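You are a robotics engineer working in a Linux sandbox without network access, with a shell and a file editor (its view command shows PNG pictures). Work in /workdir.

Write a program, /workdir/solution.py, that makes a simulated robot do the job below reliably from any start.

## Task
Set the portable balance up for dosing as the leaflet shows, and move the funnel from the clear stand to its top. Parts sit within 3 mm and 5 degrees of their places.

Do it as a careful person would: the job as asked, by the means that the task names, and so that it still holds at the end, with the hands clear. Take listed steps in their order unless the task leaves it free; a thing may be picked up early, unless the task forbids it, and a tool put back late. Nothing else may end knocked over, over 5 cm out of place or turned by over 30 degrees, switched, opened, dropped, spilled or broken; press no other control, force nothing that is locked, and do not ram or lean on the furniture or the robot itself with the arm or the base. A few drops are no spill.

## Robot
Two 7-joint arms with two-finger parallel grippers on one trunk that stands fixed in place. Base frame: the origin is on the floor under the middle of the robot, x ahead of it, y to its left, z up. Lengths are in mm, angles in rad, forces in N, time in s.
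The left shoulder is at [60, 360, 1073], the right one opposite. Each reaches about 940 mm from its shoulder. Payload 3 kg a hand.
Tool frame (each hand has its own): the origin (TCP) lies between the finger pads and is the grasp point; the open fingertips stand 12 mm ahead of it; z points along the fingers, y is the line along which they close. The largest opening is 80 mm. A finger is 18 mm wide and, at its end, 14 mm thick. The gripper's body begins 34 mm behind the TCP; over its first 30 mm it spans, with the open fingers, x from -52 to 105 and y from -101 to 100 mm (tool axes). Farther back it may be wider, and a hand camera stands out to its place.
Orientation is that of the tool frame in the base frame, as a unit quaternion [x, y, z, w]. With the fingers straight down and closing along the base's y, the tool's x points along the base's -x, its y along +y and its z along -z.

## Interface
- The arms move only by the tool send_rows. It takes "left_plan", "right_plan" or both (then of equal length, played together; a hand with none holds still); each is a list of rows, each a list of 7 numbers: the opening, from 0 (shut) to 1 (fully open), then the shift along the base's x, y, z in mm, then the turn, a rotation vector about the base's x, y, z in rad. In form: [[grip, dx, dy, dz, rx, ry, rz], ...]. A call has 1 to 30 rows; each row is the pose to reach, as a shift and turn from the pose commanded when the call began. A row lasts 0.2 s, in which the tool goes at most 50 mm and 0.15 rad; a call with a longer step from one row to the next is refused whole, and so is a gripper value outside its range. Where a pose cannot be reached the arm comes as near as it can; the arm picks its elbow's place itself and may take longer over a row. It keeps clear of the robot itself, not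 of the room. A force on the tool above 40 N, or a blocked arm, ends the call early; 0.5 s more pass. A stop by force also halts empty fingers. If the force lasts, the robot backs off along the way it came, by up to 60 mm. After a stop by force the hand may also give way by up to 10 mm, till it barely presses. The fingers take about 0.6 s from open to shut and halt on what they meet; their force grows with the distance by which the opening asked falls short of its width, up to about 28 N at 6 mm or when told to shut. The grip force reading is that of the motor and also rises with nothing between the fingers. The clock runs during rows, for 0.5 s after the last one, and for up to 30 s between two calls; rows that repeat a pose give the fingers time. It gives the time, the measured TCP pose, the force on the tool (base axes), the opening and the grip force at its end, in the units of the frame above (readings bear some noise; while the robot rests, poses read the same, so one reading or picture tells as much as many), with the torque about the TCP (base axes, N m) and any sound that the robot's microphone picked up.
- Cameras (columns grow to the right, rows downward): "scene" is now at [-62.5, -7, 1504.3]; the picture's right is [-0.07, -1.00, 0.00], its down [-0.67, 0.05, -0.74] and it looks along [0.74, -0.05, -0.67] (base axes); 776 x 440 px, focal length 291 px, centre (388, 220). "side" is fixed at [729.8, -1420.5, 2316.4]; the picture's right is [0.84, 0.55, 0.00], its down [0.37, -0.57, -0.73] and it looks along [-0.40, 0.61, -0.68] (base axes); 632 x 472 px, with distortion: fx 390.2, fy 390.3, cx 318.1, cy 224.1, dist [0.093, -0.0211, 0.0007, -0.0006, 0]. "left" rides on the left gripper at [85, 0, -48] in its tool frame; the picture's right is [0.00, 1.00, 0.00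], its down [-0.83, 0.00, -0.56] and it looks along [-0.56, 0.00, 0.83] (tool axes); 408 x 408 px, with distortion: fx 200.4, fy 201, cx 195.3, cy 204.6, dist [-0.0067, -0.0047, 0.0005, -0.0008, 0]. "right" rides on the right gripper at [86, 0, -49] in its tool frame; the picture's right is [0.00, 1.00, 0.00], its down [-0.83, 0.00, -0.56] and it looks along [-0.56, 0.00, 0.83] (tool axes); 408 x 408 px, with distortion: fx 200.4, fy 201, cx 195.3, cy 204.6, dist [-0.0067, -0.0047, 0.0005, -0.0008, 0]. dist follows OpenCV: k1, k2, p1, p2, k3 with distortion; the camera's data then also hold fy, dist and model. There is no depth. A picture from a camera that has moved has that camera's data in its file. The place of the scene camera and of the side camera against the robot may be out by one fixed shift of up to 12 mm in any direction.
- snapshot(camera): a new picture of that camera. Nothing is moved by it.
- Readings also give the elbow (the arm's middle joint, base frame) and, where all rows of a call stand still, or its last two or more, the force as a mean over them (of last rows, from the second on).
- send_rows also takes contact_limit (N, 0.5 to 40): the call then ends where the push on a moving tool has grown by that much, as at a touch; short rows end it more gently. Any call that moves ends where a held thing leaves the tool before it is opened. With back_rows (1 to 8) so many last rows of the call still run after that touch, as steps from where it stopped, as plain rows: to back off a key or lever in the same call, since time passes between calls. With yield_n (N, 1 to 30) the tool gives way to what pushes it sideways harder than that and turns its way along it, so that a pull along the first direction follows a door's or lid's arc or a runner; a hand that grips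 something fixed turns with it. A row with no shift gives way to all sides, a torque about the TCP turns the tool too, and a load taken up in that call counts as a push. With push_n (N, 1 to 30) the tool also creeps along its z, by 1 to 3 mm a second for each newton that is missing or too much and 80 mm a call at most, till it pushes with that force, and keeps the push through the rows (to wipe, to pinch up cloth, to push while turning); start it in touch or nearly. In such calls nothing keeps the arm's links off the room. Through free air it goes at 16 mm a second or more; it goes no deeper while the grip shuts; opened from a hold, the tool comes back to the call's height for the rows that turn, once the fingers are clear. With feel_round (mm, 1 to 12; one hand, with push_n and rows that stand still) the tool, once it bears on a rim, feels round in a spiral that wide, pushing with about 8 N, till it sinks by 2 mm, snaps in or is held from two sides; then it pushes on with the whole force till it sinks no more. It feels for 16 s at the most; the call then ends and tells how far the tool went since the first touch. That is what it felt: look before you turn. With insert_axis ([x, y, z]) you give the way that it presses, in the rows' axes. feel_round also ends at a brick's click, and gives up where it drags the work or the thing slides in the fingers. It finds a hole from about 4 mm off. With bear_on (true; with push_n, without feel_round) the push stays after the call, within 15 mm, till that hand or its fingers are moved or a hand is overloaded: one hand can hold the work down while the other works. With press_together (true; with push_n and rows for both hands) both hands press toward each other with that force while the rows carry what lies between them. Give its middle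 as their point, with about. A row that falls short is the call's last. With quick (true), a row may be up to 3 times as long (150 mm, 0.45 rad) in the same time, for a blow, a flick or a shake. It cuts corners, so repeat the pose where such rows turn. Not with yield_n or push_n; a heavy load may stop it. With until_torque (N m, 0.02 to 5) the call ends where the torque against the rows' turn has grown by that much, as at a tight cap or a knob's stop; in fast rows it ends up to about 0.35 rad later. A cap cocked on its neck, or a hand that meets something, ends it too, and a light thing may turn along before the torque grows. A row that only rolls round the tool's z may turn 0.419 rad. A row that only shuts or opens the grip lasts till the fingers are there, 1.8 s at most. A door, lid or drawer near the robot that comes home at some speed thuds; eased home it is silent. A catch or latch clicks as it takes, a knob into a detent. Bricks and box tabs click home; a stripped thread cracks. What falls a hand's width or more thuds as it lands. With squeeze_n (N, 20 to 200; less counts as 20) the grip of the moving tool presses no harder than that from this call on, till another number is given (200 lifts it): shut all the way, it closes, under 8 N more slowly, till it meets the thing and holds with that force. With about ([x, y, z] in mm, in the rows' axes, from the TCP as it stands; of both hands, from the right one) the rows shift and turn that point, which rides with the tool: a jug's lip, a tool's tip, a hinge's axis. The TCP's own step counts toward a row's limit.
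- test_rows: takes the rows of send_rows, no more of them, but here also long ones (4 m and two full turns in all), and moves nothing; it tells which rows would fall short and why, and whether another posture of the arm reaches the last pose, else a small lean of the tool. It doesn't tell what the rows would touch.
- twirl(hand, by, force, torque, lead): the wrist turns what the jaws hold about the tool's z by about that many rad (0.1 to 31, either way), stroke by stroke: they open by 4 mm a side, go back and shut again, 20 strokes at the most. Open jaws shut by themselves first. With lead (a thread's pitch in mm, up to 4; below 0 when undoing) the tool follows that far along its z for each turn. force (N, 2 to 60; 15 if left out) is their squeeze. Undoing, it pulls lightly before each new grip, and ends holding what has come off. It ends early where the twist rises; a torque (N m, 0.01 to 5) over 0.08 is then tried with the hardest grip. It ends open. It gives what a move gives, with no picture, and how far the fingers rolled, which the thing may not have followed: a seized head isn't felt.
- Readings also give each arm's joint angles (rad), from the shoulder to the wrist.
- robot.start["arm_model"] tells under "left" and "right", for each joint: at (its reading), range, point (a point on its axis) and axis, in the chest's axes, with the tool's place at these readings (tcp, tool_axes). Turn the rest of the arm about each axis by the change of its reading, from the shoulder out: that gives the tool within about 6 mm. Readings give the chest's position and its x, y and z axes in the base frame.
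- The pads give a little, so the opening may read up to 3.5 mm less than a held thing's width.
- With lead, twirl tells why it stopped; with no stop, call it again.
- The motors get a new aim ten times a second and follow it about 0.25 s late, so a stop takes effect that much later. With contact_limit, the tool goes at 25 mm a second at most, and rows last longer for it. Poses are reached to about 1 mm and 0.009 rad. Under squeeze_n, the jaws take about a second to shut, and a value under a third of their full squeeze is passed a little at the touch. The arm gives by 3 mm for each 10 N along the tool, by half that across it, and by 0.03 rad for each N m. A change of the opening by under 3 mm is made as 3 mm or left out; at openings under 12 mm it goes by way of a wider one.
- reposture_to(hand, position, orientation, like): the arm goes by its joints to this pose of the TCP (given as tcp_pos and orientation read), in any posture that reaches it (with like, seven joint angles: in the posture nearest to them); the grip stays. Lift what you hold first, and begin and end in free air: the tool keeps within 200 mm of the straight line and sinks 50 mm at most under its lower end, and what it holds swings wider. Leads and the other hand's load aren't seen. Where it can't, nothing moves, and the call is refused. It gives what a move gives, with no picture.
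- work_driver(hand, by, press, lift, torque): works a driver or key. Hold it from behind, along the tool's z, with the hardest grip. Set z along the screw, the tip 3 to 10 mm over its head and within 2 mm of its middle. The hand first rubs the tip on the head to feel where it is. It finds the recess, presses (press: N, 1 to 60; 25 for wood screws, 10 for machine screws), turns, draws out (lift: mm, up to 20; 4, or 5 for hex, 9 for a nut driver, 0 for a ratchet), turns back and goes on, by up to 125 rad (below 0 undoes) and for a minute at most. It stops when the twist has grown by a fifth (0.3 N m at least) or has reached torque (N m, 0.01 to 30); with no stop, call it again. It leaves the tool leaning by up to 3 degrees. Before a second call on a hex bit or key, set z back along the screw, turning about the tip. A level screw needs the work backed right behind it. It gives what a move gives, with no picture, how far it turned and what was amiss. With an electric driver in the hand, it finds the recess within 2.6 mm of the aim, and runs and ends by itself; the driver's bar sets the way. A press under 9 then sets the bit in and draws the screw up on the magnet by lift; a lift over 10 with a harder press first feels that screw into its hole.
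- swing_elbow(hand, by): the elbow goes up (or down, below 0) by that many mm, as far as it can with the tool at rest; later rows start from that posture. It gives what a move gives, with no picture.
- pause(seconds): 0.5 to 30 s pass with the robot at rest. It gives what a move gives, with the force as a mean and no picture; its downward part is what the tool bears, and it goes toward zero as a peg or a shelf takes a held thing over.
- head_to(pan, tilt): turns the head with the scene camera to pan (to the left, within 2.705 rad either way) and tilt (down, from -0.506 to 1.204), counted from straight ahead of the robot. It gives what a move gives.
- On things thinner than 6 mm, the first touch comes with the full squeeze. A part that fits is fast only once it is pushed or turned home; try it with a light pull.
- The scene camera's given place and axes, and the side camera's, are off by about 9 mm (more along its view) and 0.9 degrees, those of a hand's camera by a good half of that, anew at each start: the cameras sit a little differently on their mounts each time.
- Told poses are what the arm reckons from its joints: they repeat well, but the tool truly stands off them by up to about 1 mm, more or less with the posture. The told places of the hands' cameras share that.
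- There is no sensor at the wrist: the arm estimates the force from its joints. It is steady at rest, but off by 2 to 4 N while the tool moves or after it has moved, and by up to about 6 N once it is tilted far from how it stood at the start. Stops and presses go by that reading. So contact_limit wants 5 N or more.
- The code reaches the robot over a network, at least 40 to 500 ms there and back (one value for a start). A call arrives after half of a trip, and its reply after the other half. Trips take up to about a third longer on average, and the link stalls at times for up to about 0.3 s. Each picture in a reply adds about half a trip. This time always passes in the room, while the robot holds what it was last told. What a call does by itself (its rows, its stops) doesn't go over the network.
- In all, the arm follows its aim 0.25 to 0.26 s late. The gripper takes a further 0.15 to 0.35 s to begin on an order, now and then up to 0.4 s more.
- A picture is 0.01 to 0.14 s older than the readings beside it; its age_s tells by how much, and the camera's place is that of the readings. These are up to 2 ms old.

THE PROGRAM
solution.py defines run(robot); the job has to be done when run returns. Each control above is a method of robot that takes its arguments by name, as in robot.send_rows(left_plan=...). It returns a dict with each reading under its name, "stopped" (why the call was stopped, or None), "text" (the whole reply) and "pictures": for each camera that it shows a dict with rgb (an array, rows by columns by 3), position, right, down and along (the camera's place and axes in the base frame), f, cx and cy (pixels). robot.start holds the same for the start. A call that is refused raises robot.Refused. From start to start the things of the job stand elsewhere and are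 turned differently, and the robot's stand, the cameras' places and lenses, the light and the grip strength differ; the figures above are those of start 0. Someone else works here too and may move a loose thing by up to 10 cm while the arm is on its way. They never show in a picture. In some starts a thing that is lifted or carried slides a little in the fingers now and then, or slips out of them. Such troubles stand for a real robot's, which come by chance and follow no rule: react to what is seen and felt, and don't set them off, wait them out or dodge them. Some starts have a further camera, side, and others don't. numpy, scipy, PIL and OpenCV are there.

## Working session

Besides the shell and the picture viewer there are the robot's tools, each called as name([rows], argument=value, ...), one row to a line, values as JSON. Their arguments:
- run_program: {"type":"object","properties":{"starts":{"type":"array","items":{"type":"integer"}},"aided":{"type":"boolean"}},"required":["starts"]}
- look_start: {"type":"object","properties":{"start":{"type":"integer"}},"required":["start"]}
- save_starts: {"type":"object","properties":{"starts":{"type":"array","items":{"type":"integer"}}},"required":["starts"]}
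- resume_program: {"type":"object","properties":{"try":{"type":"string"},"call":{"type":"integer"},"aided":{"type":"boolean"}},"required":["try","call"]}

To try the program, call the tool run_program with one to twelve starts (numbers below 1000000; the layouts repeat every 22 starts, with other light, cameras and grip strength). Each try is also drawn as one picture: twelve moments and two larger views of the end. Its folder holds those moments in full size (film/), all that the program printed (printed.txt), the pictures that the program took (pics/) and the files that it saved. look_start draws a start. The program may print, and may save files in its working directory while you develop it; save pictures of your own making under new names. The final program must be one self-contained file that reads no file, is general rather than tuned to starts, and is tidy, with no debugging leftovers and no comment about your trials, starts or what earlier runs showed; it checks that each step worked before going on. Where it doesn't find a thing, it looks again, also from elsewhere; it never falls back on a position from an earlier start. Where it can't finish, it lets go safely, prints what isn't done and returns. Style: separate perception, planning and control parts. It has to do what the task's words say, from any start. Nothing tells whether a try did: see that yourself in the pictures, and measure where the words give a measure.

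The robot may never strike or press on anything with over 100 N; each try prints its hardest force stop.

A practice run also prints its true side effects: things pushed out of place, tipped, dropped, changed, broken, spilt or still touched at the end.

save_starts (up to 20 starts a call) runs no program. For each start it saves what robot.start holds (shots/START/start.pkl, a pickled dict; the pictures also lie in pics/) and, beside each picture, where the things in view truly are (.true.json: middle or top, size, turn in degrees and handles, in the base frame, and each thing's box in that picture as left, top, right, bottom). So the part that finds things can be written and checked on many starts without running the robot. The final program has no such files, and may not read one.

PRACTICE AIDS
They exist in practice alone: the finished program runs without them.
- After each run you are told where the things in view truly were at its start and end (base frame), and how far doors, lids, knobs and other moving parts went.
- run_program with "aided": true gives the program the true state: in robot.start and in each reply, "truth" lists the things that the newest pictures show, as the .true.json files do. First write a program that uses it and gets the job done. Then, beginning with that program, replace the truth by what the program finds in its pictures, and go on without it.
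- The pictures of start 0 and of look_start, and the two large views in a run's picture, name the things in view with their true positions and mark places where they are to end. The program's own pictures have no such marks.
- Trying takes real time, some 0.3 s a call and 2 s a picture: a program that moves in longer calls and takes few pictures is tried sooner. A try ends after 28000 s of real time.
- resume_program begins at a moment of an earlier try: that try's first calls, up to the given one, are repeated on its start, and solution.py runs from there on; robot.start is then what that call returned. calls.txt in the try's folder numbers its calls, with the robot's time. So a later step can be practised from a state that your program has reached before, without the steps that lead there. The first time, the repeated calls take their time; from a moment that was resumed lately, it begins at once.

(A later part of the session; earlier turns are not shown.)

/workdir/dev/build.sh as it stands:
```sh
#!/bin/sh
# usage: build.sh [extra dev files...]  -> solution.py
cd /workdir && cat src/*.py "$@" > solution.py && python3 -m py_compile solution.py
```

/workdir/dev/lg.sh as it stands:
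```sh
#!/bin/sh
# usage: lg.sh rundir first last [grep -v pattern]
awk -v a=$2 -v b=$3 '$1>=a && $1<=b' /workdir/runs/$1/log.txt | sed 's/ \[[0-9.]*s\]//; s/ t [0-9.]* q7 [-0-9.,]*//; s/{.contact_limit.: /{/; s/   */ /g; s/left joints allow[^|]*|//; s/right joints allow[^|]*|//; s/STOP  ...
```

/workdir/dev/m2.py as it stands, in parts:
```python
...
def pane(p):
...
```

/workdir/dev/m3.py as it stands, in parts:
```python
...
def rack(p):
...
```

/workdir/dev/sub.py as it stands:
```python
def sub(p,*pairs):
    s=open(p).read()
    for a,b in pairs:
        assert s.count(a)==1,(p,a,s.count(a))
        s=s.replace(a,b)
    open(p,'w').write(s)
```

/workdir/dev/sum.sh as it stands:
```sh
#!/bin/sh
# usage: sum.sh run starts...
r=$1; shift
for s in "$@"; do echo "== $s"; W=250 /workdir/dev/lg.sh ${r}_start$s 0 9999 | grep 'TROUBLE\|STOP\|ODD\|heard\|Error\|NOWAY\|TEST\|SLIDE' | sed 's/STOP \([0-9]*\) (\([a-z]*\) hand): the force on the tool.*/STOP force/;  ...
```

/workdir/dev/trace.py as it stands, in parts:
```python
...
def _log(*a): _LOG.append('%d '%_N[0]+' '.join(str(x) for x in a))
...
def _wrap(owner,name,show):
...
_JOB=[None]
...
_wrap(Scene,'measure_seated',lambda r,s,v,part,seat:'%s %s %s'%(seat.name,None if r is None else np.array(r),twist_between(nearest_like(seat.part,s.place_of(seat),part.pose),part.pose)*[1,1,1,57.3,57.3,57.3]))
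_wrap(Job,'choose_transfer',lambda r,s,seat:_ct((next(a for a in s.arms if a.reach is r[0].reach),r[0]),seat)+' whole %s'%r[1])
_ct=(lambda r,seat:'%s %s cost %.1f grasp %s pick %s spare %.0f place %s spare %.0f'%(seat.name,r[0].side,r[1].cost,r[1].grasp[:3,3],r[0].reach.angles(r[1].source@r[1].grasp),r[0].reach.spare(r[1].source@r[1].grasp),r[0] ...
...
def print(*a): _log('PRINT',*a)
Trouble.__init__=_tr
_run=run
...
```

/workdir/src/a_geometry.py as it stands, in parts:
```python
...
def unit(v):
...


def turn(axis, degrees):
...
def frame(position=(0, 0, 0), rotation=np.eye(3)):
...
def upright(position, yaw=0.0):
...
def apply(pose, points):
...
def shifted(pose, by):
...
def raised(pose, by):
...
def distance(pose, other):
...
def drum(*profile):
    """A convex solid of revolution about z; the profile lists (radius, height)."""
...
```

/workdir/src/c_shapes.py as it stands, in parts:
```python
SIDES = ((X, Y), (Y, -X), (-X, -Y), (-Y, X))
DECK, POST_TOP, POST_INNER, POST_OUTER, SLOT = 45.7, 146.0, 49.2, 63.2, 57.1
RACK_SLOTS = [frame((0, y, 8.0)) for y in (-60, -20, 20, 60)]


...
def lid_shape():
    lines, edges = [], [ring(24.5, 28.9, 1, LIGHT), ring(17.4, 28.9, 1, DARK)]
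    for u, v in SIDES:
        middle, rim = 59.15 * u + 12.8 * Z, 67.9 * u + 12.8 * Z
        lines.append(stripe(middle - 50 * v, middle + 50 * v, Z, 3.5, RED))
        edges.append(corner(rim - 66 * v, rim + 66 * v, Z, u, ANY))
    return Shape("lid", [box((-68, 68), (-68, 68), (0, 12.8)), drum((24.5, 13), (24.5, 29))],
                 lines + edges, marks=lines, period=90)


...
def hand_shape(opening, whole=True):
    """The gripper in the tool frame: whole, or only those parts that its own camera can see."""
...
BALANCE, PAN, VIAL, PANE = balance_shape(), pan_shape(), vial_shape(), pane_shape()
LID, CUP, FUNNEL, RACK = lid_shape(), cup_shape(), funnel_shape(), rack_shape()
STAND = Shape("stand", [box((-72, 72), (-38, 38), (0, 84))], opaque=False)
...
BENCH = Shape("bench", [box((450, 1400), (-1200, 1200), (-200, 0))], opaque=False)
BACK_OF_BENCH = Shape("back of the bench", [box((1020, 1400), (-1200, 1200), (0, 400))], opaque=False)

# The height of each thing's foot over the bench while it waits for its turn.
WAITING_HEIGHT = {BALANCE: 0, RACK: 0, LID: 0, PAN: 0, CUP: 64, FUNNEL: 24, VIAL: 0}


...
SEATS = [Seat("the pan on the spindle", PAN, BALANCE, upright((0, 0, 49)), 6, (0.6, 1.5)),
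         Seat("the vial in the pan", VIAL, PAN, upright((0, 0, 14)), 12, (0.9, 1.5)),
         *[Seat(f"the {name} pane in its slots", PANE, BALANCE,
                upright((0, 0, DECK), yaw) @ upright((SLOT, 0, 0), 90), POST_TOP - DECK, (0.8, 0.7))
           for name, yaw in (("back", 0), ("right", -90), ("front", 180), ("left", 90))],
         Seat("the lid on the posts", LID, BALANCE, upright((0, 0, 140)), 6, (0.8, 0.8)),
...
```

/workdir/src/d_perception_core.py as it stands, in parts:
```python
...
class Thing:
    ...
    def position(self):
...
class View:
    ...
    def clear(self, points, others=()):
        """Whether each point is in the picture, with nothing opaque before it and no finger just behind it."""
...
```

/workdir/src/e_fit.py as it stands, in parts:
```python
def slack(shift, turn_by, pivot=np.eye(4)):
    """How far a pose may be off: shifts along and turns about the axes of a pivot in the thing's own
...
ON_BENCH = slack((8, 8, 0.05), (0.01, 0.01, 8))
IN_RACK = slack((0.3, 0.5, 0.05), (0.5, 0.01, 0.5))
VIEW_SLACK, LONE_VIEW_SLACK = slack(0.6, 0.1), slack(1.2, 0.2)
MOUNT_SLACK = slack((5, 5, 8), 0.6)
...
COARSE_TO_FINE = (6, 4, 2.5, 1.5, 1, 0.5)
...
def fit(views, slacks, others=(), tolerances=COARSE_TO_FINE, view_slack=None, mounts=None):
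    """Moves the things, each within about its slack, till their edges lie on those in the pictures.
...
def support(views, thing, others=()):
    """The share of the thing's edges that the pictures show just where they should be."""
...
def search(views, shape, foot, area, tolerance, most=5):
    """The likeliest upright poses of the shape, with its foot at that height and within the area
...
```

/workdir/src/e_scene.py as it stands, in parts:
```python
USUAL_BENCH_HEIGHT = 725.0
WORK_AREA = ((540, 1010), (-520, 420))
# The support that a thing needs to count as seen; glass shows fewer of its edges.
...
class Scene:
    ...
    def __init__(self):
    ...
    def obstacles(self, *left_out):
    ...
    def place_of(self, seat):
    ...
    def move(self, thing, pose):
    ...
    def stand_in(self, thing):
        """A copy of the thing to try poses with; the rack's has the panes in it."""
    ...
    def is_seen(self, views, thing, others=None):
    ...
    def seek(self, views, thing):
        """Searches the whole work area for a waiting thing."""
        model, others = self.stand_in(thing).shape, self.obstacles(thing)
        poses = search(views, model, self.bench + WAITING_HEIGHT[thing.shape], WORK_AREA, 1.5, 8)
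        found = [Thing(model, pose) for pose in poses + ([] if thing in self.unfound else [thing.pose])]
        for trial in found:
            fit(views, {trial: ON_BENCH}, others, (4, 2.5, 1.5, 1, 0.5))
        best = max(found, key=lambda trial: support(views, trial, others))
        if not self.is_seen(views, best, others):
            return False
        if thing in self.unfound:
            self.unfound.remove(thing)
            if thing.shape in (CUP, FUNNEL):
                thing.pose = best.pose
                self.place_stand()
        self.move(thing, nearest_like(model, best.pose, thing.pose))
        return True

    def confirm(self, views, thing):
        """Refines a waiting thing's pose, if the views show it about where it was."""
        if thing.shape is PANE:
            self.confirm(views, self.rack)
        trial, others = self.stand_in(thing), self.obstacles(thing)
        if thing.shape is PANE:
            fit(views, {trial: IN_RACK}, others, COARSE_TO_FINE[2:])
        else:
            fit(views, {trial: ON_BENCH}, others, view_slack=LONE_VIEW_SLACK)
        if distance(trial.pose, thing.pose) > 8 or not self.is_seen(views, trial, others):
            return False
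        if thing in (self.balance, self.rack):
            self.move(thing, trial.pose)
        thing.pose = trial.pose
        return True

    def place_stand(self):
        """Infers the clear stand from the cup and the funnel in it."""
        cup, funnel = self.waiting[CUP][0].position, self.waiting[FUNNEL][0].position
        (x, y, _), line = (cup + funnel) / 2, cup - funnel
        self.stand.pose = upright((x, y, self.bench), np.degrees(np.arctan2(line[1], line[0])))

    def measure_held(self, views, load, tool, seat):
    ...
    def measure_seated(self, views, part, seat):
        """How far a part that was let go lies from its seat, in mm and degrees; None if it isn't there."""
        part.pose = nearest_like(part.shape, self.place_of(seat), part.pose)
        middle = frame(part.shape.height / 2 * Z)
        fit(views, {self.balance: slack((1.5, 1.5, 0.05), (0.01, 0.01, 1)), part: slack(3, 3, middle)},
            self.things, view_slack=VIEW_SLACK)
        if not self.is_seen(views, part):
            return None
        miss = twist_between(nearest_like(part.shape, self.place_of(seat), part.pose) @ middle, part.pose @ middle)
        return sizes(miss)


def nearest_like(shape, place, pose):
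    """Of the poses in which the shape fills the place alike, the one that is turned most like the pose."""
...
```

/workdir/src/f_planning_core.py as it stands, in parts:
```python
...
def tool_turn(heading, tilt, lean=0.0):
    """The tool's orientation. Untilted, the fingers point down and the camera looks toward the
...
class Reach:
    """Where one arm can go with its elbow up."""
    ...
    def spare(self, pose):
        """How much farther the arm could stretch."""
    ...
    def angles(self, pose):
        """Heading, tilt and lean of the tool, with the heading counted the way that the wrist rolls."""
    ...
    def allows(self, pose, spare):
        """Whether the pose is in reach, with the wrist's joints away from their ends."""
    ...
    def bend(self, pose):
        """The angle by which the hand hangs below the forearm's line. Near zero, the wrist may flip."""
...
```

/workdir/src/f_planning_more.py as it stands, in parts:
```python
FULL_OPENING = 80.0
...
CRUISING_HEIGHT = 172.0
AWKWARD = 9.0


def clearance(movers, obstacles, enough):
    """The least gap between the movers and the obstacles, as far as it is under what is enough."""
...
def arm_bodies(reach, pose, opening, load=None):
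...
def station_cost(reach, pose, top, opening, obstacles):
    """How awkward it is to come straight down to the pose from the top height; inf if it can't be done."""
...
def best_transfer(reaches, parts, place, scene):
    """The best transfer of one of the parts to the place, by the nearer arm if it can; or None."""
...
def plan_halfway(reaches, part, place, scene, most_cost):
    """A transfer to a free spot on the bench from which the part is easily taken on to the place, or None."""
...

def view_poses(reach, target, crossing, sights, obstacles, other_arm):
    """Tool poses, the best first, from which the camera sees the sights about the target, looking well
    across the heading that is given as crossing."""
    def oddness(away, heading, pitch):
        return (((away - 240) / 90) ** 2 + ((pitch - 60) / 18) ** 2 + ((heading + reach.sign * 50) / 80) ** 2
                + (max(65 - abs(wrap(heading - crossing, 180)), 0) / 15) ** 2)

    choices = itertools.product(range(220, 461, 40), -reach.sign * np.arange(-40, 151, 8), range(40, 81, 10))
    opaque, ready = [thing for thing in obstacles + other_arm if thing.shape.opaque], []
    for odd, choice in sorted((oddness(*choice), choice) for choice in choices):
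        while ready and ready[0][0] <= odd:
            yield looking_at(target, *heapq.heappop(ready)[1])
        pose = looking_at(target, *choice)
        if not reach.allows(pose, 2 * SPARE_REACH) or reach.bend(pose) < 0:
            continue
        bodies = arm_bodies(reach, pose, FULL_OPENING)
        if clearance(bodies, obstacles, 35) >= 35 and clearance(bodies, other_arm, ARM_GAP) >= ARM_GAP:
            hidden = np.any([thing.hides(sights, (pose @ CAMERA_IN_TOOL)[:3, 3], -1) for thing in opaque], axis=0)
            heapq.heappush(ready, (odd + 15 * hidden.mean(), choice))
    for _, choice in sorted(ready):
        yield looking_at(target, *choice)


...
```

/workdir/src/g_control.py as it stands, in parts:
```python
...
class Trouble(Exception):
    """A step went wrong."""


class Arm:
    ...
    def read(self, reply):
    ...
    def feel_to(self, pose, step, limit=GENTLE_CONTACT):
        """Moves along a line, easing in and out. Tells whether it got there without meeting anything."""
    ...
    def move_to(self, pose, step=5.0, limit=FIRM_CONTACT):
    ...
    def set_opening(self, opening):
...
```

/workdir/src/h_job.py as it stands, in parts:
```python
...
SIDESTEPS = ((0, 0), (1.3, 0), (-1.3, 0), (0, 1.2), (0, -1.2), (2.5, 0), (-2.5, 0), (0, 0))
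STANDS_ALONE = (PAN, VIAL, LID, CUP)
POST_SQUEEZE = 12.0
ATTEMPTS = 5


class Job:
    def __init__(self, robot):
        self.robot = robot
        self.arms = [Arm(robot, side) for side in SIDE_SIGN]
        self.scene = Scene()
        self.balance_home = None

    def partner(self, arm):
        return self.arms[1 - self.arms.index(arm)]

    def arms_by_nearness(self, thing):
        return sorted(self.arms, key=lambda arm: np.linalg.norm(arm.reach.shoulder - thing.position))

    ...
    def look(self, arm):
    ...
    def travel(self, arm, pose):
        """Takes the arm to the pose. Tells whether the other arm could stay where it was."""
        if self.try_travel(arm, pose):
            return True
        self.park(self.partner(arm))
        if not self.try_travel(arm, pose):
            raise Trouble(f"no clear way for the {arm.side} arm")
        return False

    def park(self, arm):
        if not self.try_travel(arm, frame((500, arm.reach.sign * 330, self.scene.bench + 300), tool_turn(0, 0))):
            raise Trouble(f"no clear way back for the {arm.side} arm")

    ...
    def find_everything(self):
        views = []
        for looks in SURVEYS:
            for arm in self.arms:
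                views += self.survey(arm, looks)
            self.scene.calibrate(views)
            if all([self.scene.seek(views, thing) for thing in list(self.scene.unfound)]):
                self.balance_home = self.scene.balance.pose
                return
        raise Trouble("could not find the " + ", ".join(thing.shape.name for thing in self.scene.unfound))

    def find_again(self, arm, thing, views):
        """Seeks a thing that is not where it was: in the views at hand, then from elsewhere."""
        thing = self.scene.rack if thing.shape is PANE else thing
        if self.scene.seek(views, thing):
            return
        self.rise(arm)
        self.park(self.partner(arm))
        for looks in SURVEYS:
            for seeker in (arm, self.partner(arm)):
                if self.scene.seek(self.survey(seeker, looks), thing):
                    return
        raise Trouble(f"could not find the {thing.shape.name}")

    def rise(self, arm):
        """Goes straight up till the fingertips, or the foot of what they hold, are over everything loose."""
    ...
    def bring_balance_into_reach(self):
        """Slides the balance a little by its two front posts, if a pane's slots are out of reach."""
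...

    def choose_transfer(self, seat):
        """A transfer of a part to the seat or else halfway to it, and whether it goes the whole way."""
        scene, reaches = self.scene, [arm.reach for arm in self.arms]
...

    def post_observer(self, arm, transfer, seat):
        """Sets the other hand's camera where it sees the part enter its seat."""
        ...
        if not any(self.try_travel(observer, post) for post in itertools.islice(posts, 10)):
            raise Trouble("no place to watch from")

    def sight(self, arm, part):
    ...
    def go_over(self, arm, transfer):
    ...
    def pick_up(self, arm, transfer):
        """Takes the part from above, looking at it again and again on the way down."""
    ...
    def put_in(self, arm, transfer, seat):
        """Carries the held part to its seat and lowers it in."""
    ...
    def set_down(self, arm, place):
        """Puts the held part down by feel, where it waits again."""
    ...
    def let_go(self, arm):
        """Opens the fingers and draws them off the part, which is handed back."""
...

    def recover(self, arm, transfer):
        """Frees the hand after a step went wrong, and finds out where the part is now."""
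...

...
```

View /workdir/v/a.png

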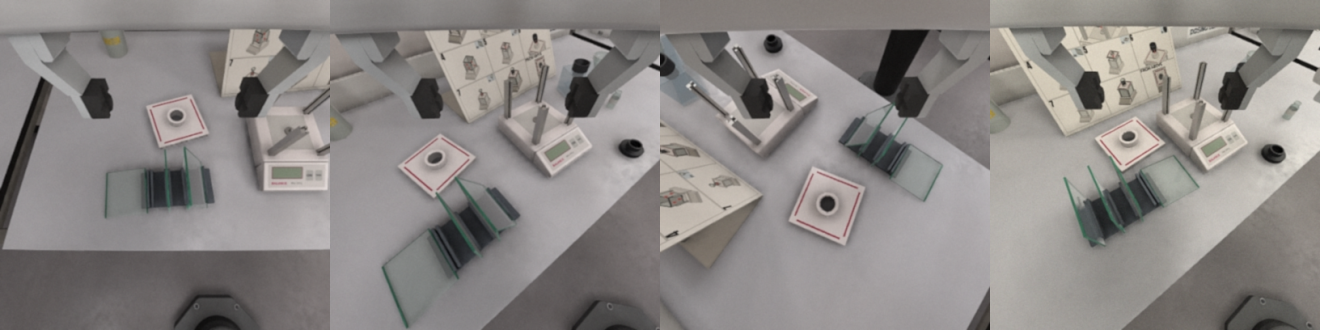

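```bash
cd /workdir && cp -r src dev/src_bak_027 && python3 - <<'E'
exec(open('dev/sub.py').read())
sub('src/c_shapes.py',('''# The height of each thing's foot over the bench while it waits for its turn.
WAITING_HEIGHT = {BALANCE: 0, RACK: 0, LID: 0, PAN: 0, CUP: 64, FUNNEL: 24, VIAL: 0}
''','''# The height of each thing's foot over the bench while it waits for its turn, and where else it may
# come to stand after a fall.
WAITING_HEIGHT = {BALANCE: 0, RACK: 0, LID: 0, PAN: 0, CUP: 64, FUNNEL: 24, VIAL: 0}
OTHER_HEIGHTS = {CUP: (0, STAND.height), LID: (RACK.height,)}
'''))
sub('src/e_fit.py',('''IN_RACK = slack((0.3, 0.5, 0.05), (0.5, 0.01, 0.5))
''','''IN_RACK, LOOSE_IN_RACK = slack((0.3, 0.5, 0.05), (0.5, 0.01, 0.5)), slack((3, 0.5, 0.05), (1.5, 0.01, 0.5))
'''))
sub('src/e_scene.py',('WORK_AREA = ((540, 1010), (-520, 420))','WORK_AREA = ((520, 1040), (-520, 420))\nTOLERANCE = (3.0, 5.0)'),
('''        """Searches the whole work area for a waiting thing."""
        model, others = self.stand_in(thing).shape, self.obstacles(thing)
        poses = search(views, model, self.bench + WAITING_HEIGHT[thing.shape], WORK_AREA, 1.5, 8)
        found = [Thing(model, pose) for pose in poses + ([] if thing in self.unfound else [thing.pose])]
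        for trial in found:
            fit(views, {trial: ON_BENCH}, others, (4, 2.5, 1.5, 1, 0.5))
        best = max(found, key=lambda trial: support(views, trial, others))
        if not self.is_seen(views, best, others):
            return False
        if thing in self.unfound:
            self.unfound.remove(thing)
            if thing.shape in (CUP, FUNNEL):
                thing.pose = best.pose
                self.place_stand()
        self.move(thing, nearest_like(model, best.pose, thing.pose))
        return True
''','''        """Searches the whole work area for a waiting thing."""
        if thing.shape is PANE:
            return self.seek_pane(views, thing)
        model, heights, known = self.stand_in(thing).shape, [WAITING_HEIGHT[thing.shape]], thing not in self.unfound
        heights += OTHER_HEIGHTS.get(thing.shape, ()) if known else ()
        poses = [pose for height in heights for pose in search(views, model, self.bench + height, WORK_AREA, 1.5, 8)]
        pose = self.best_of(views, thing, poses + known * [thing.pose], ON_BENCH)
        if pose is None:
            return False
        pose = nearest_like(model, pose, thing.pose)
        if thing is self.rack or known and abs(pose[2, 3] - thing.position[2]) < 5:
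            self.move(thing, pose)
        thing.pose = pose
        if not known:
            self.unfound.remove(thing)
            if thing.shape in (CUP, FUNNEL):
                self.place_stand()
        return True

    def seek_pane(self, views, pane):
        """Searches for the rack, and then for the pane in the slots that no other pane takes up."""
        self.seek(views, self.rack)
        slots = [self.rack.pose @ slot for slot in RACK_SLOTS]
        free = [slot for slot in slots
                if all(distance(slot, other.pose) > 15 for other in self.waiting[PANE] if other is not pane)]
        pose = self.best_of(views, pane, free, LOOSE_IN_RACK)
        if pose is not None:
            pane.pose = pose
        return pose is not None

    def best_of(self, views, thing, guesses, freedom):
        """The thing's pose, refined from the best of the guesses; None if the views bear none of them out."""
        model, others = self.stand_in(thing).shape, self.obstacles(thing)
        trials = [Thing(model, guess) for guess in guesses]
        for trial in trials:
            fit(views, {trial: freedom}, others, COARSE_TO_FINE[1:])
        best = max(trials, key=lambda trial: support(views, trial, others))
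        return best.pose if self.is_seen(views, best, others) else None
'''),
('''        """How far a part that was let go lies from its seat, in mm and degrees; None if it isn't there."""''','''        """How far a part that was let go lies from its seat, in mm and degrees; inf if it isn't there."""'''),
('''        if not self.is_seen(views, part):
            return None
''','''        if not self.is_seen(views, part):
            return np.inf, np.inf
'''))
sub('src/f_planning_more.py',('''def view_poses(''','''def plan_drag(reach, lid, obstacles):
    """The tool's pose for pressing the shut fingertips on the near rim of a lid that is out of reach,
    and a shift that draws the lid nearer; or None."""
    back = unit((reach.shoulder - lid.position) * (1, 1, 0))
    spots = apply(lid.pose, [56 * (u + k * v) + PLATE * Z for u, v in SIDES for k in np.linspace(-1, 1, 9)])
    spot, heading = max(spots, key=lambda spot: spot @ back), np.degrees(np.arctan2(-back[1], -back[0]))
    presses = [frame(spot, tool_turn(heading, tilt)) @ frame((9, 0, -12)) for tilt in range(25, 56, 5)]
    press = max(presses, key=reach.spare)
    beside = [thing for thing in obstacles if thing.shape is not BENCH]
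    needed = clearance([lid], beside, 6) - 1
    for length, swing in itertools.product((70, 45, 25), (0, 20, -20, 40, -40)):
        shift = length * turn(Z, swing) @ back
        if reach.allows(press, 3) and clearance([Thing(LID, shifted(lid.pose, shift))], beside, needed) >= needed:
            return press, shift
    return None


def view_poses('''))
sub('src/c_shapes.py',('DECK, POST_TOP, POST_INNER, POST_OUTER, SLOT = 45.7, 146.0, 49.2, 63.2, 57.1\n','DECK, POST_TOP, POST_INNER, POST_OUTER, SLOT = 45.7, 146.0, 49.2, 63.2, 57.1\nPLATE = 12.8\n'),
('59.15 * u + 12.8 * Z, 67.9 * u + 12.8 * Z','59.15 * u + PLATE * Z, 67.9 * u + PLATE * Z'),('(0, 12.8)), drum((24.5, 13)','(0, PLATE)), drum((24.5, PLATE)'))
sub('src/g_control.py',('''    """A step went wrong."""
''','''    """A step went wrong, and may be tried again."""


class Stuck(Exception):
    """The job can't be finished."""
'''))
s=open('src/h_job.py').read()
i=s.index('    def recover(self, arm, transfer):')
s=s[:i]+'''    def check_seat(self, part, seat):
        """Looks whether the part sits right, and notes it if so. Tells whether it is at the seat at all."""
        miss = self.scene.measure_seated([self.look(arm) for arm in self.arms], part, seat)
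        if np.less(miss, TOLERANCE).all():
            self.scene.seated[seat] = part
        return np.isfinite(miss).all()

    def draw_nearer(self, lid):
        """Drags a lid that is out of reach toward the robot, with the fingertips pressed on its rim."""
        arm = self.arms_by_nearness(lid)[0]
        drag = plan_drag(arm.reach, lid, self.scene.obstacles(lid))
        if not drag:
            raise Stuck("the lid is out of reach")
        press, shift = drag
        self.park(self.partner(arm))
        arm.opening = 0
        self.travel(arm, raised(press, 40))
        self.sight(arm, lid)
        if not arm.feel_to(raised(press, -8), 3):
            arm.move_to(shifted(arm.aim, shift), 5, None)
        arm.move_to(raised(arm.aim, 40), 10, None)
        arm.opening = FULL_OPENING
        self.rise(arm)
        self.find_again(arm, lid, [self.look(arm)])

    # ---- the whole

    def advance(self, seat):
        """Takes the next step toward filling the seat."""
        scene, self.transfer = self.scene, None
        if scene.waiting[PANE] and seat.part is not VIAL:
            self.bring_balance_into_reach()
        transfer, whole_way = plan_step([arm.reach for arm in self.arms], seat, scene)
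        if not transfer and seat.part is LID:
            return self.draw_nearer(scene.waiting[LID][0])
        if not transfer:
            raise Stuck(f"the {seat.part.name} or its place is out of reach")
        arm, self.transfer = self.arm_for(transfer), transfer
        self.go_over(arm, transfer)
        if not whole_way:
            self.park(self.partner(arm))
            self.pick_up(arm, transfer)
            return self.set_down(arm, transfer.goal)
        self.post_observer(arm, transfer, seat)
        self.pick_up(arm, transfer)
        self.put_in(arm, transfer, seat)
        self.check_seat(self.let_go(arm), seat)
        self.rise(arm)
        if seat not in scene.seated:
            raise Trouble(f"the {seat.part.name} does not seem to sit right")

    def free_hands(self):
        """Puts back what is still held, and lifts both hands clear."""
        for arm in self.arms:
            if arm.load and not arm.lost_load:
                self.set_down(arm, self.transfer.source)
            arm.load = None
            arm.set_opening(max(arm.opening, arm.width + 12))
            self.rise(arm)

    def recover(self, seat):
        """Frees the hands after a step went wrong, and finds out how things lie now."""
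        scene, transfer = self.scene, self.transfer
        self.free_hands()
        part = transfer.part if transfer else scene.waiting[seat.part][0]
        arm = self.arm_for(transfer) if transfer else self.arms_by_nearness(part)[0]
        self.find_again(arm, scene.balance, [self.look(arm) for arm in self.arms])
        if part not in scene.waiting[part.shape]:
            at_seat = self.check_seat(part, seat)
            if seat in scene.seated:
                return
            scene.waiting[part.shape].append(part)
            if at_seat:
                return
            part.pose = transfer.source
        self.find_again(arm, part, [self.look(arm)])

    def fill(self, seat):
        troubled = False
        for _ in range(ATTEMPTS):
            try:
                if troubled:
                    self.recover(seat)
                if seat not in self.scene.seated:
                    self.advance(seat)
                troubled = False
            except Trouble as trouble:
                print(f"Trying again, as {trouble}.")
                troubled = True
            if seat in self.scene.seated:
                return
        raise Stuck(f"the {seat.part.name} could not be put in")

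    def withdraw(self):
        """Ends with empty hands, clear of everything."""
        for step in (self.free_hands, *(functools.partial(self.park, arm) for arm in self.arms)):
            try:
                step()
            except Trouble as trouble:
                print(f"While withdrawing, {trouble}.")


def run(robot):
    job = Job(robot)
    try:
        job.find_everything()
        for seat in SEATS:
            job.fill(seat)
    except (Stuck, Trouble) as reason:
        print(f"Stopped, as {reason}.")
    job.withdraw()
    undone = [seat.name for seat in SEATS if seat not in job.scene.seated]
    print("Not done: " + "; ".join(undone) if undone else "The balance is set up.")
'''
a=s.index('    def choose_transfer('); b=s.index('    def post_observer(')
s=s[:a]+s[b:]
open('src/h_job.py','w').write(s)
sub('src/h_job.py',('STANDS_ALONE = (PAN, VIAL, LID, CUP)\n',''),('ATTEMPTS = 5','ATTEMPTS = 8'),
('        self.balance_home = None\n','        self.balance_home = None\n        self.transfer = None\n'),
('''    def arms_by_nearness(''','''    def arm_for(self, transfer):
        return next(arm for arm in self.arms if arm.reach is transfer.reach)

    def arms_by_nearness('''),
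('raise Trouble("could not find the " + ", ".join(thing.shape.name for thing in self.scene.unfound))','raise Stuck("the " + ", ".join(thing.shape.name for thing in self.scene.unfound) + " could not be found")'),
('''        thing = self.scene.rack if thing.shape is PANE else thing
''',''),
('raise Trouble(f"could not find the {thing.shape.name}")','raise Stuck(f"the {thing.shape.name} could not be found again")'),
('raise Trouble(f"no clear way for the {arm.side} arm")','raise Trouble(f"the {arm.side} arm has no clear way")'),
('raise Trouble(f"no clear way back for the {arm.side} arm")','raise Trouble(f"the {arm.side} arm has no clear way back")'),
('raise Trouble("no place to watch from")','raise Trouble("there is no place to watch from")'))
sub('src/f_planning_more.py',('''def plan_drag(''','''def plan_step(reaches, seat, scene):
    """A transfer of a part to the seat or else halfway to it (or None), and whether it goes the whole way."""
    parts, place = scene.waiting[seat.part], scene.place_of(seat)
    direct = best_transfer(reaches, parts, place, scene)
    cost = direct.cost if direct else np.inf
    if cost > AWKWARD and seat.part in STANDS_ALONE:
        halfway = plan_halfway(reaches, parts[0], place, scene, cost - 4)
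        if halfway:
            return halfway, False
    return direct, True


def plan_drag('''),('AWKWARD = 9.0\n','AWKWARD = 9.0\nSTANDS_ALONE = (PAN, VIAL, LID, CUP)\n'))
sub('dev/trace.py',("""_wrap(Job,'choose_transfer',lambda r,s,seat:_ct((next(a for a in s.arms if a.reach is r[0].reach),r[0]),seat)+' whole %s'%r[1])""","""_wrap(globals(),'plan_step',lambda r,reaches,seat,scene:_ct((_JOB[0].arm_for(r[0]),r[0]),seat)+' whole %s'%r[1] if r[0] else 'NONE')"""),
("Trouble.__init__=_tr","Trouble.__init__=_tr; Stuck.__init__=lambda s,*a:(Exception.__init__(s,*a),_log('TROUBLE STUCK',*a))[0]"))
E
dev/build.sh dev/trace.py; grep -n "choose_transfer" dev/*.py | head
```

```text
dev/t_plan.py:18:            tr,whole=j.choose_transfer(seat)
dev/t_plan.py:19:            if not whole: out.append('HALF%.0f%s'%(tr.cost,tr.goal[:2,3])); tr.part.pose=tr.goal; tr,whole=j.choose_transfer(seat)
```

run_program(starts=[18], aided=true)

```text
start 18: the program ran to its end; ended at 761 s after 471 calls; force stops 0; side effects: none; picture: runs/028_start18/film.png
truly, at the start (base frame, mm): black vial pan middle [712.0, -219.0, 738.0], turned -120.0 degrees; dosing vial middle [689.0, -374.0, 753.0], turned -126.0 degrees; glass pane middle [699.0, 234.0, 782.0], turned -23.0 degrees; glass pane middle [684.0, 197.0, 782.0], turned -23.0 degrees; glass pane middle [668.0, 160.0, 782.0], turned -23.0 degrees; glass pane middle [652.0, 124.0, 782.0], turned -23.0 degrees; shield lid middle [914.0, 205.0, 740.0], turned -119.0 degrees; black funnel cup middle [841.0, -254.0, 810.0], turned -110.0 degrees; powder funnel middle [817.0, -319.0, 795.0], turned -110.0 degrees; pane rack middle [676.0, 179.0, 739.0], turned -113.0 degrees; clear stand middle [829.0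, -287.0, 767.0], turned -110.0 degrees
truly, at the end (base frame, mm): black vial pan middle [769.0, -36.0, 787.0], turned -121.0 degrees; dosing vial middle [769.0, -35.0, 816.0], turned -114.0 degrees; glass pane middle [825.0, -22.0, 820.0], turned -76.0 degrees; glass pane middle [783.0, -91.0, 820.0], turned 14.0 degrees; glass pane middle [714.0, -50.0, 820.0], turned -76.0 degrees; glass pane middle [755.0, 20.0, 820.0], turned 14.0 degrees; shield lid middle [770.0, -35.0, 880.0], turned -76.0 degrees; black funnel cup middle [770.0, -36.0, 896.0], turned -127.0 degrees; powder funnel middle [770.0, -36.0, 894.0], turned -110.0 degrees; pane rack middle [675.0, 178.0, 739.0], turned -114.0 degrees; clear stand middle [829.0, -286.0, 767.0], turned -110.0 degrees
```

```bash
cd /workdir && sed -i 's/j.choose_transfer(seat)/plan_step([a.reach for a in j.arms],seat,j.scene)/g' dev/t_plan.py; dev/sum.sh 028 18; n=$(grep -m1 'plan_step NONE' runs/028_start18/log.txt | cut -d' ' -f1); W=150 dev/lg.sh 028_start18 $((n-6)) $((n+22)) 'TEXT'
```

```text
== 18
291 measure_held pane True off seat [ 0.9 0.6 119.4 0.3 0.1 0. ] SLIDE [-0.1 -0.2 -5.1]
332 rows l 10 [ 0. 0. 141.8] g0 -> [910.7 204.6 849.1] f [ 0.3 -0.1 3.2] w 0.0 STOP 5 (left hand): the held thing left the tool; t
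332 TROUBLE the lid slipped out of the fingers
353 rows l 9 [ 0. 0. 30.] g0 {12.0} -> [912.7 203.1 786.7] f [1.7 0.9 2.5] w 8.2 STOP 9 (left hand): the held thing left the tool;
353 TROUBLE the lid slipped out of the fingers
392 try_travel NOWAY right [ 793. -275.9 964.5] [96.5 45.8 -0.5] -> [ 839.7 -254.2 910.9] [22.5 5. 0. ]
2 rows l 5 [149. 53.4 -16.1] g80 -> [ 674. 230.5 1032.6] f [-0.5 -1.2 1. ] w 80.0
5 rows l 7 [-17.2 -61.2 -24.8] g80 -> [ 657. 168.4 1008.1] f [0.3 0.1 0.1] w 80.0
8 rows l 8 [ 92.5 81.8 -57.9] g80 -> [749.4 251. 950.1] f [-0.3 0.6 0.7] w 80.0
11 rows l 10 [ 66. -59.7 87.9] g80 -> [ 815.5 191. 1037.8] f [0.2 0.3 2. ] w 80.0
14 rows l 9 [-61.9 71.3 -68.6] g80 -> [753.4 262.7 969.4] f [0.5 0. 2.2] w 80.0
17 rows l 4 [-13.4 -57.1 -3.9] g80 -> [740.2 204.9 965. ] f [-0.2 0.6 1.2] w 80.0
20 rows l 26 [-240.2 125.1 60. ] g80 -> [ 499.7 330.4 1026. ] f [ 0. -1.9 -0.1] w 80.0
22 rows r 6 [182.2 13.1 -1.3] g80 -> [ 674.6 -229.4 1033. ] f [ 0. -0.6 0. ] w 80.0
```

```bash
cd /workdir && cat > dev/x_far.py <<'E'


SEATS[:]=[s for s in SEATS if s.part is LID]+[s for s in SEATS if s.part is PANE][:1]
_fe=Job.find_everything
def _find(self):
    _fe(self); del SEATS[1:]
    self.bring_balance_into_reach=lambda:None
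    global plan_drag
    pd=plan_drag
    def away(*a):
        p,s=pd(*a); return p,-unit(s)*62
    plan_drag=away; self.draw_nearer(self.scene.waiting[LID][0]); plan_drag=pd
Job.find_everything=_find
E
dev/build.sh dev/trace.py dev/x_far.py
```

```text
(no output)
```

run_program(starts=[11], aided=true)

```text
start 11: the program crashed; ended at 46 s after 40 calls; force stops 0; side effects: none; picture: runs/029_start11/film.png
truly, at the start (base frame, mm): black vial pan middle [713.0, -202.0, 738.0], turned -65.0 degrees; dosing vial middle [713.0, -341.0, 753.0], turned -100.0 degrees; glass pane middle [699.0, 241.0, 782.0], turned 2.0 degrees; glass pane middle [700.0, 201.0, 782.0], turned 2.0 degrees; glass pane middle [702.0, 161.0, 782.0], turned 2.0 degrees; glass pane middle [704.0, 121.0, 782.0], turned 2.0 degrees; shield lid middle [930.0, 207.0, 740.0], turned -85.0 degrees; black funnel cup middle [904.0, -285.0, 810.0], turned -126.0 degrees; powder funnel middle [863.0, -342.0, 795.0], turned -126.0 degrees; pane rack middle [701.0, 181.0, 739.0], turned -88.0 degrees; portable balance middle [780.0, -50.0, 798.0], turned -90.0 degrees
truly, at the end (base frame, mm): black vial pan middle [713.0, -202.0, 738.0], turned -65.0 degrees; dosing vial middle [713.0, -341.0, 753.0], turned -100.0 degrees; glass pane middle [699.0, 241.0, 782.0], turned 2.0 degrees; glass pane middle [700.0, 201.0, 782.0], turned 2.0 degrees; glass pane middle [702.0, 161.0, 782.0], turned 2.0 degrees; glass pane middle [704.0, 121.0, 782.0], turned 2.0 degrees; shield lid middle [930.0, 207.0, 740.0], turned -85.0 degrees; black funnel cup middle [904.0, -285.0, 810.0], turned -126.0 degrees; powder funnel middle [863.0, -342.0, 795.0], turned -126.0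 degrees; pane rack middle [701.0, 181.0, 739.0], turned -88.0 degrees
Traceback (most recent call last):
  File "solution.py", line 1821, in run
    try: _run(_Robot(robot))
         ~~~~^^^^^^^^^^^^^^^
  File "solution.py", line 1731, in run
    job.find_everything()
    ~~~~~~~~~~~~~~~~~~~^^
  File "solution.py", line 1836, in _find
    plan_drag=away; self.draw_nearer(self.scene.waiting[LID][0]); plan_drag=pd
                    ~~~~~~~~~~~~~~~~^^^^^^^^^^^^^^^^^^^^^^^^^^^^
  File "solution.py", line 1636, in draw_nearer
    drag = plan_drag(arm.reach, lid, self.scene.obstacles(lid))
  File "solution.py", line 1835, in away
    p,s=pd(*a); return p,-unit(s)*62
    ^^^
TypeError: cannot unpack non-iterable NoneType object
```

```bash
cd /workdir && W=150 dev/lg.sh 029_start11 41 80 'TEXT' | head -50
```

```text
(no output)
```

```bash
cd /workdir && cat > /tmp/t.py <<'E'
exec(open('/workdir/dev/off.py').read())
reach=Reach('left',(60,360,1073))
for xy in ((930,207),(978,256),(1010,200)):
    lid=Thing(LID,upright((*xy,725),-85)); back=unit((reach.shoulder - lid.position) * (1, 1, 0))
    spots = apply(lid.pose, [56 * (u + k * v) + PLATE * Z for u, v in SIDES for k in np.linspace(-1, 1, 9)])
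    spot, heading = max(spots, key=lambda spot: spot @ back), np.degrees(np.arctan2(-back[1], -back[0]))
    print(xy,[(t,round(reach.spare(p)),bool(reach.allows(p,3)),round(reach.bend(p)),round(clearance([Thing(hand_shape(0),p)],[Thing(BENCH,frame(725*Z))],30))) for t in range(20,56,5) for p in [frame(spot, tool_turn(heading, t)) @ frame((9, 0, -12))]])
    p=frame(spot, tool_turn(heading, 40)) @ frame((9, 0, -12)); print(apply(p,[(9,0,12),(-9,0,12)])-spot)
E
python3 /tmp/t.py
```

```text
(930, 207) [(20, 50, True, 25, 7), (25, 60, True, 16, 5), (30, 68, True, 8, -4), (35, 73, True, 0, -15), (40, 76, False, -7, -25), (45, 77, False, -14, -35), (50, 75, False, -20, -45), (55, 71, False, -27, -54)]
[[-13.58   2.39 -11.57]
 [  0.     0.     0.  ]]
(978, 256) [(20, 8, True, 37, 7), (25, 18, True, 27, 5), (30, 26, True, 18, -4), (35, 32, True, 10, -15), (40, 36, True, 2, -25), (45, 37, False, -5, -35), (50, 36, False, -11, -45), (55, 32, False, -17, -54)]
[[-13.7    1.55 -11.57]
 [  0.     0.     0.  ]]
(1010, 200) [(20, -29, False, 45, 7), (25, -18, False, 39, 5), (30, -9, False, 33, -4), (35, -3, False, 26, -15), (40, 1, False, 17, -25), (45, 2, False, 9, -35), (50, 1, False, 3, -45), (55, -2, False, -1, -54)]
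[[-13.6    2.29 -11.57]
 [  0.     0.     0.  ]]
```

```bash
cd /workdir && python3 - <<'E'
exec(open('dev/sub.py').read())
s=open('src/f_planning_more.py').read()
a=s.index('    presses = [frame(spot'); b=s.index('def view_poses(')
s=s[:a]+'''    presses = [frame(spot, tool_turn(heading + 180, -tilt)) @ frame((9, 0, -12)) for tilt in range(20, 51, 5)]
    beside = [thing for thing in obstacles if thing.shape is not BENCH]
    needed = clearance([lid], beside, 6) - 1
    for length, swing in itertools.product((70, 45, 25), (0, 20, -20, 40, -40)):
        shift = length * turn(Z, swing) @ back
        costs = [sum(station_cost(reach, pose, press[2, 3] + 40, 0, obstacles)
                     for pose in (press, shifted(press, shift))) for press in presses]
        if min(costs) < np.inf and clearance([Thing(LID, shifted(lid.pose, shift))], beside, needed) >= needed:
            return presses[np.argmin(costs)], shift
    return None


'''+s[b:]
open('src/f_planning_more.py','w').write(s)
E
cat > /tmp/t.py <<'E'
exec(open('/workdir/dev/off.py').read())
reach=Reach('left',(60,360,1073))
for xy in ((930,207),(978,256),(1000,200),(1010,200)):
    lid=Thing(LID,upright((*xy,725),-85)); r=plan_drag(reach,lid,[Thing(BENCH,frame(725*Z)),Thing(BACK_OF_BENCH,frame(725*Z)),Thing(RACK,upright((700,180,725)))])
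    print(xy,r and (reach.angles(r[0]),reach.spare(r[0]),r[1]))
E
python3 /tmp/t.py; dev/build.sh dev/trace.py dev/x_far.py
```

```text
(930, 207) (array([-189.97,  -25.  ,    0.  ]), np.float64(45.90189886546136), array([-68.94,  12.12,   0.  ]))
(978, 256) (array([-186.46,  -35.  ,    0.  ]), np.float64(21.087621702095134), array([-69.56,   7.88,   0.  ]))
(1000, 200) None
(1010, 200) None
```

run_program(starts=[11], aided=true)

```text
start 11: the program ran to its end; ended at 106 s after 54 calls; force stops 0; side effects: none; picture: runs/030_start11/film.png
truly, at the start (base frame, mm): black vial pan middle [713.0, -202.0, 738.0], turned -65.0 degrees; dosing vial middle [713.0, -341.0, 753.0], turned -100.0 degrees; glass pane middle [699.0, 241.0, 782.0], turned 2.0 degrees; glass pane middle [700.0, 201.0, 782.0], turned 2.0 degrees; glass pane middle [702.0, 161.0, 782.0], turned 2.0 degrees; glass pane middle [704.0, 121.0, 782.0], turned 2.0 degrees; shield lid middle [930.0, 207.0, 740.0], turned -85.0 degrees; black funnel cup middle [904.0, -285.0, 810.0], turned -126.0 degrees; powder funnel middle [863.0, -342.0, 795.0], turned -126.0 degrees; pane rack middle [701.0, 181.0, 739.0], turned -88.0 degrees; portable balance middle [780.0, -50.0, 798.0], turned -90.0 degrees
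truly, at the end (base frame, mm): black vial pan middle [713.0, -202.0, 738.0], turned -65.0 degrees; dosing vial middle [713.0, -341.0, 753.0], turned -100.0 degrees; glass pane middle [699.0, 241.0, 782.0], turned 2.0 degrees; glass pane middle [700.0, 201.0, 782.0], turned 2.0 degrees; glass pane middle [702.0, 161.0, 782.0], turned 2.0 degrees; glass pane middle [704.0, 121.0, 782.0], turned 2.0 degrees; shield lid middle [939.0, 201.0, 740.0], turned -85.0 degrees; black funnel cup middle [904.0, -285.0, 810.0], turned -126.0 degrees; powder funnel middle [863.0, -342.0, 795.0], turned -126.0 degrees; pane rack middle [701.0, 181.0, 739.0], turned -88.0 degrees
```

```bash
cd /workdir && W=150 dev/lg.sh 030_start11 41 80 'TEXT' | head -50
```

```text
42 rows r 2 [ 0.3 -0.4 1. ] g80 -> [ 499.9 -329.5 1025.5] f [1.4 1.6 2.7] w 79.9
44 rows l 27 [ 372.7 -71. -232.9] g0 -> [872.6 259.7 792.5] f [-0.7 2. -2.1] w 0.0
45 is_seen lid True (929.5 208.9 725.4 y5.5 l0.0) 0.89 err [-0.5 1.9 -0.1] yaw -85.0 tilt 0
46 rows l 19 [ 0. 0. -48.] g0 {7.0} -> [872.9 259.3 752.4] f [ 0.7 1.1 -0.9] w 0.0 STOP 18 (left hand): the force on the tool changed by as much as wa
47 rows l 15 [ 40. -47.4 0. ] g0 -> [903.9 221.2 752.4] f [ 0. 3.7 -0.3] w 0.0
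47 TROUBLE the left arm met something
47 PRINT Stopped, as the left arm met something.
48 rows l 3 [0. 0. 0.] g12 -> [903.9 220.9 752.3] f [ 0.2 3.3 -1. ] w 12.0
49 rows l 11 [ 0. 0. 160.1] g12 -> [904.2 221. 912.6] f [ 1.3 -0.1 -1.8] w 12.0
50 rows r 3 [0. 0. 0.] g80 -> [ 500.2 -329.8 1025.8] f [0.6 2.1 2.2] w 79.9
52 rows l 27 [-404.2 109. 112.8] g12 -> [ 499.8 330. 1025.1] f [ 0.3 1.5 -1. ] w 12.0
54 rows r 2 [-0.2 -0.2 -0.4] g80 -> [ 500.3 -329.8 1025.8] f [0. 0.4 0.8] w 79.9
54 PRINT Not done: the lid on the posts
```

```bash
cd /workdir && python3 - <<'E'
exec(open('dev/sub.py').read())
sub('src/h_job.py',('''            arm.move_to(shifted(arm.aim, shift), 5, None)
''','''            arm.move_to(raised(arm.aim, -DRAG_PRESS), 5, None)
            arm.move_to(shifted(arm.aim, shift), 5, None)
'''),('POST_SQUEEZE = 12.0\n','POST_SQUEEZE = 12.0\nDRAG_PRESS = 2.0\n'))
sub('dev/x_far.py',('''    def away(*a):
        p,s=pd(*a); return p,-unit(s)*62''','''    def away(reach,lid,obs):
        s=np.array([48,8,0]); p,_=pd(reach,Thing(LID,shifted(lid.pose,s)),obs); return shifted(p,-s),s'''))
E
dev/build.sh dev/trace.py dev/x_far.py
```

```text
(no output)
```

run_program(starts=[11], aided=true)

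```text
start 11: the program crashed; ended at 47 s after 40 calls; force stops 0; side effects: none; picture: runs/031_start11/film.png
truly, at the start (base frame, mm): black vial pan middle [713.0, -202.0, 738.0], turned -65.0 degrees; dosing vial middle [713.0, -341.0, 753.0], turned -100.0 degrees; glass pane middle [699.0, 241.0, 782.0], turned 2.0 degrees; glass pane middle [700.0, 201.0, 782.0], turned 2.0 degrees; glass pane middle [702.0, 161.0, 782.0], turned 2.0 degrees; glass pane middle [704.0, 121.0, 782.0], turned 2.0 degrees; shield lid middle [930.0, 207.0, 740.0], turned -85.0 degrees; black funnel cup middle [904.0, -285.0, 810.0], turned -126.0 degrees; powder funnel middle [863.0, -342.0, 795.0], turned -126.0 degrees; pane rack middle [701.0, 181.0, 739.0], turned -88.0 degrees; portable balance middle [780.0, -50.0, 798.0], turned -90.0 degrees
truly, at the end (base frame, mm): black vial pan middle [713.0, -202.0, 738.0], turned -65.0 degrees; dosing vial middle [713.0, -341.0, 753.0], turned -100.0 degrees; glass pane middle [699.0, 241.0, 782.0], turned 2.0 degrees; glass pane middle [700.0, 201.0, 782.0], turned 2.0 degrees; glass pane middle [702.0, 161.0, 782.0], turned 2.0 degrees; glass pane middle [704.0, 121.0, 782.0], turned 2.0 degrees; shield lid middle [930.0, 207.0, 740.0], turned -85.0 degrees; black funnel cup middle [904.0, -285.0, 810.0], turned -126.0 degrees; powder funnel middle [863.0, -342.0, 795.0], turned -126.0 degrees; pane rack middle [701.0, 181.0, 739.0], turned -88.0 degrees
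Traceback (most recent call last):
  File "solution.py", line 1824, in run
    try: _run(_Robot(robot))
         ~~~~^^^^^^^^^^^^^^^
  File "solution.py", line 1734, in run
    job.find_everything()
    ~~~~~~~~~~~~~~~~~~~^^
  File "solution.py", line 1839, in _find
    plan_drag=away; self.draw_nearer(self.scene.waiting[LID][0]); plan_drag=pd
                    ~~~~~~~~~~~~~~~~^^^^^^^^^^^^^^^^^^^^^^^^^^^^
  File "solution.py", line 1638, in draw_nearer
    drag = plan_drag(arm.reach, lid, self.scene.obstacles(lid))
  File "solution.py", line 1838, in away
    s=np.array([48,8,0]); p,_=pd(reach,Thing(LID,shifted(lid.pose,s)),obs); return shifted(p,-s),s
                          ^^^
TypeError: cannot unpack non-iterable NoneType object
```

```bash
cd /workdir && W=150 dev/lg.sh 031_start11 44 75 'TEXT' | head -40
```

```text
(no output)
```

```bash
cd /workdir && cat > /tmp/t.py <<'E'
exec(open('/workdir/dev/off.py').read())
reach=Reach('left',(60,360,1073))
obs=[Thing(BENCH,frame(725*Z)),Thing(BACK_OF_BENCH,frame(725*Z)),Thing(RACK,upright((700,180,725)))]
for xy in ((978,215),(990,215),(1000,200)):
    lid=Thing(LID,upright((*xy,725),-85)); back=unit((reach.shoulder - lid.position) * (1, 1, 0))
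    spots = apply(lid.pose, [56 * (u + k * v) + PLATE * Z for u, v in SIDES for k in np.linspace(-1, 1, 9)])
    spot, heading = max(spots, key=lambda spot: spot @ back), np.degrees(np.arctan2(-back[1], -back[0]))
    print(xy,spot,[(t,round(reach.spare(p)),bool(reach.allows(p,3)),bool(reach.allows(shifted(p,70*back),3)),round(reach.bend(p)),round(clearance(arm_bodies(reach,p,0),obs,30))) for t in range(20,56,5) for p in [frame(spot, tool_turn(heading+180, -t)) @ frame((9, 0, -12))]])
E
python3 /tmp/t.py
```

```text
(978, 215) [917.33 265.91 737.8 ] [(20, -11, False, True, 46, 10), (25, 1, False, True, 37, 13), (30, 10, True, True, 24, 13), (35, 18, True, True, 15, 13), (40, 23, True, False, 7, 13), (45, 26, False, False, -1, 13), (50, 27, False, False, -8, 3), (55, 25, False, False, -14, -11)]
(990, 215) [929.33 265.91 737.8 ] [(20, -23, False, True, 46, -2), (25, -11, False, True, 40, 5), (30, -1, False, True, 33, 13), (35, 6, True, True, 20, 13), (40, 12, True, False, 11, 13), (45, 15, True, False, 3, 12), (50, 16, False, False, -4, 3), (55, 14, False, False, -10, -10)]
(1000, 200) [939.33 250.91 737.8 ] [(20, -34, False, True, 46, -12), (25, -22, False, True, 40, -5), (30, -13, False, True, 33, 3), (35, -5, False, True, 27, 12), (40, 1, False, False, 18, 13), (45, 4, True, False, 8, 11), (50, 5, False, False, 1, -1), (55, 4, False, False, -5, -11)]
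```

```bash
cd /workdir && sed -i 's/\[56 \* (u + k \* v) + PLATE/[61 * (u + k * v) + PLATE/' src/f_planning_more.py && cat > dev/x_far.py <<'E'


_fill=Job.fill
def _f(self,seat):
    global plan_drag
    if seat.part is LID:
        pd=plan_drag
        def away(reach,lid,obs):
            s=np.array([48,8,0]); p,_=pd(reach,Thing(LID,shifted(lid.pose,s)),obs); return shifted(p,-s),s
        plan_drag=away; _log('AWAY'); self.draw_nearer(self.scene.waiting[LID][0]); plan_drag=pd
    _fill(self,seat)
Job.fill=_f
E
dev/build.sh dev/trace.py dev/x_far.py
```

```text
(no output)
```

run_program(starts=[11], aided=true)

```text
start 11: the program ran to its end; ended at 818 s after 495 calls; force stops 0; side effects: none; picture: runs/032_start11/film.png
truly, at the start (base frame, mm): black vial pan middle [713.0, -202.0, 738.0], turned -65.0 degrees; dosing vial middle [713.0, -341.0, 753.0], turned -100.0 degrees; glass pane middle [699.0, 241.0, 782.0], turned 2.0 degrees; glass pane middle [700.0, 201.0, 782.0], turned 2.0 degrees; glass pane middle [702.0, 161.0, 782.0], turned 2.0 degrees; glass pane middle [704.0, 121.0, 782.0], turned 2.0 degrees; shield lid middle [930.0, 207.0, 740.0], turned -85.0 degrees; black funnel cup middle [904.0, -285.0, 810.0], turned -126.0 degrees; powder funnel middle [863.0, -342.0, 795.0], turned -126.0 degrees; pane rack middle [701.0, 181.0, 739.0], turned -88.0 degrees; portable balance middle [780.0, -50.0, 798.0], turned -90.0 degrees
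truly, at the end (base frame, mm): black vial pan middle [772.0, -35.0, 787.0], turned -65.0 degrees; dosing vial middle [772.0, -35.0, 816.0], turned -93.0 degrees; glass pane middle [827.0, -22.0, 820.0], turned -76.0 degrees; glass pane middle [785.0, -90.0, 820.0], turned 14.0 degrees; glass pane middle [717.0, -49.0, 820.0], turned -76.0 degrees; glass pane middle [758.0, 19.0, 820.0], turned 14.0 degrees; shield lid middle [772.0, -35.0, 880.0], turned -76.0 degrees; black funnel cup middle [772.0, -34.0, 896.0], turned -149.0 degrees; powder funnel middle [772.0, -34.0, 894.0], turned -125.0 degrees; pane rack middle [701.0, 182.0, 739.0], turned -87.0 degrees
```

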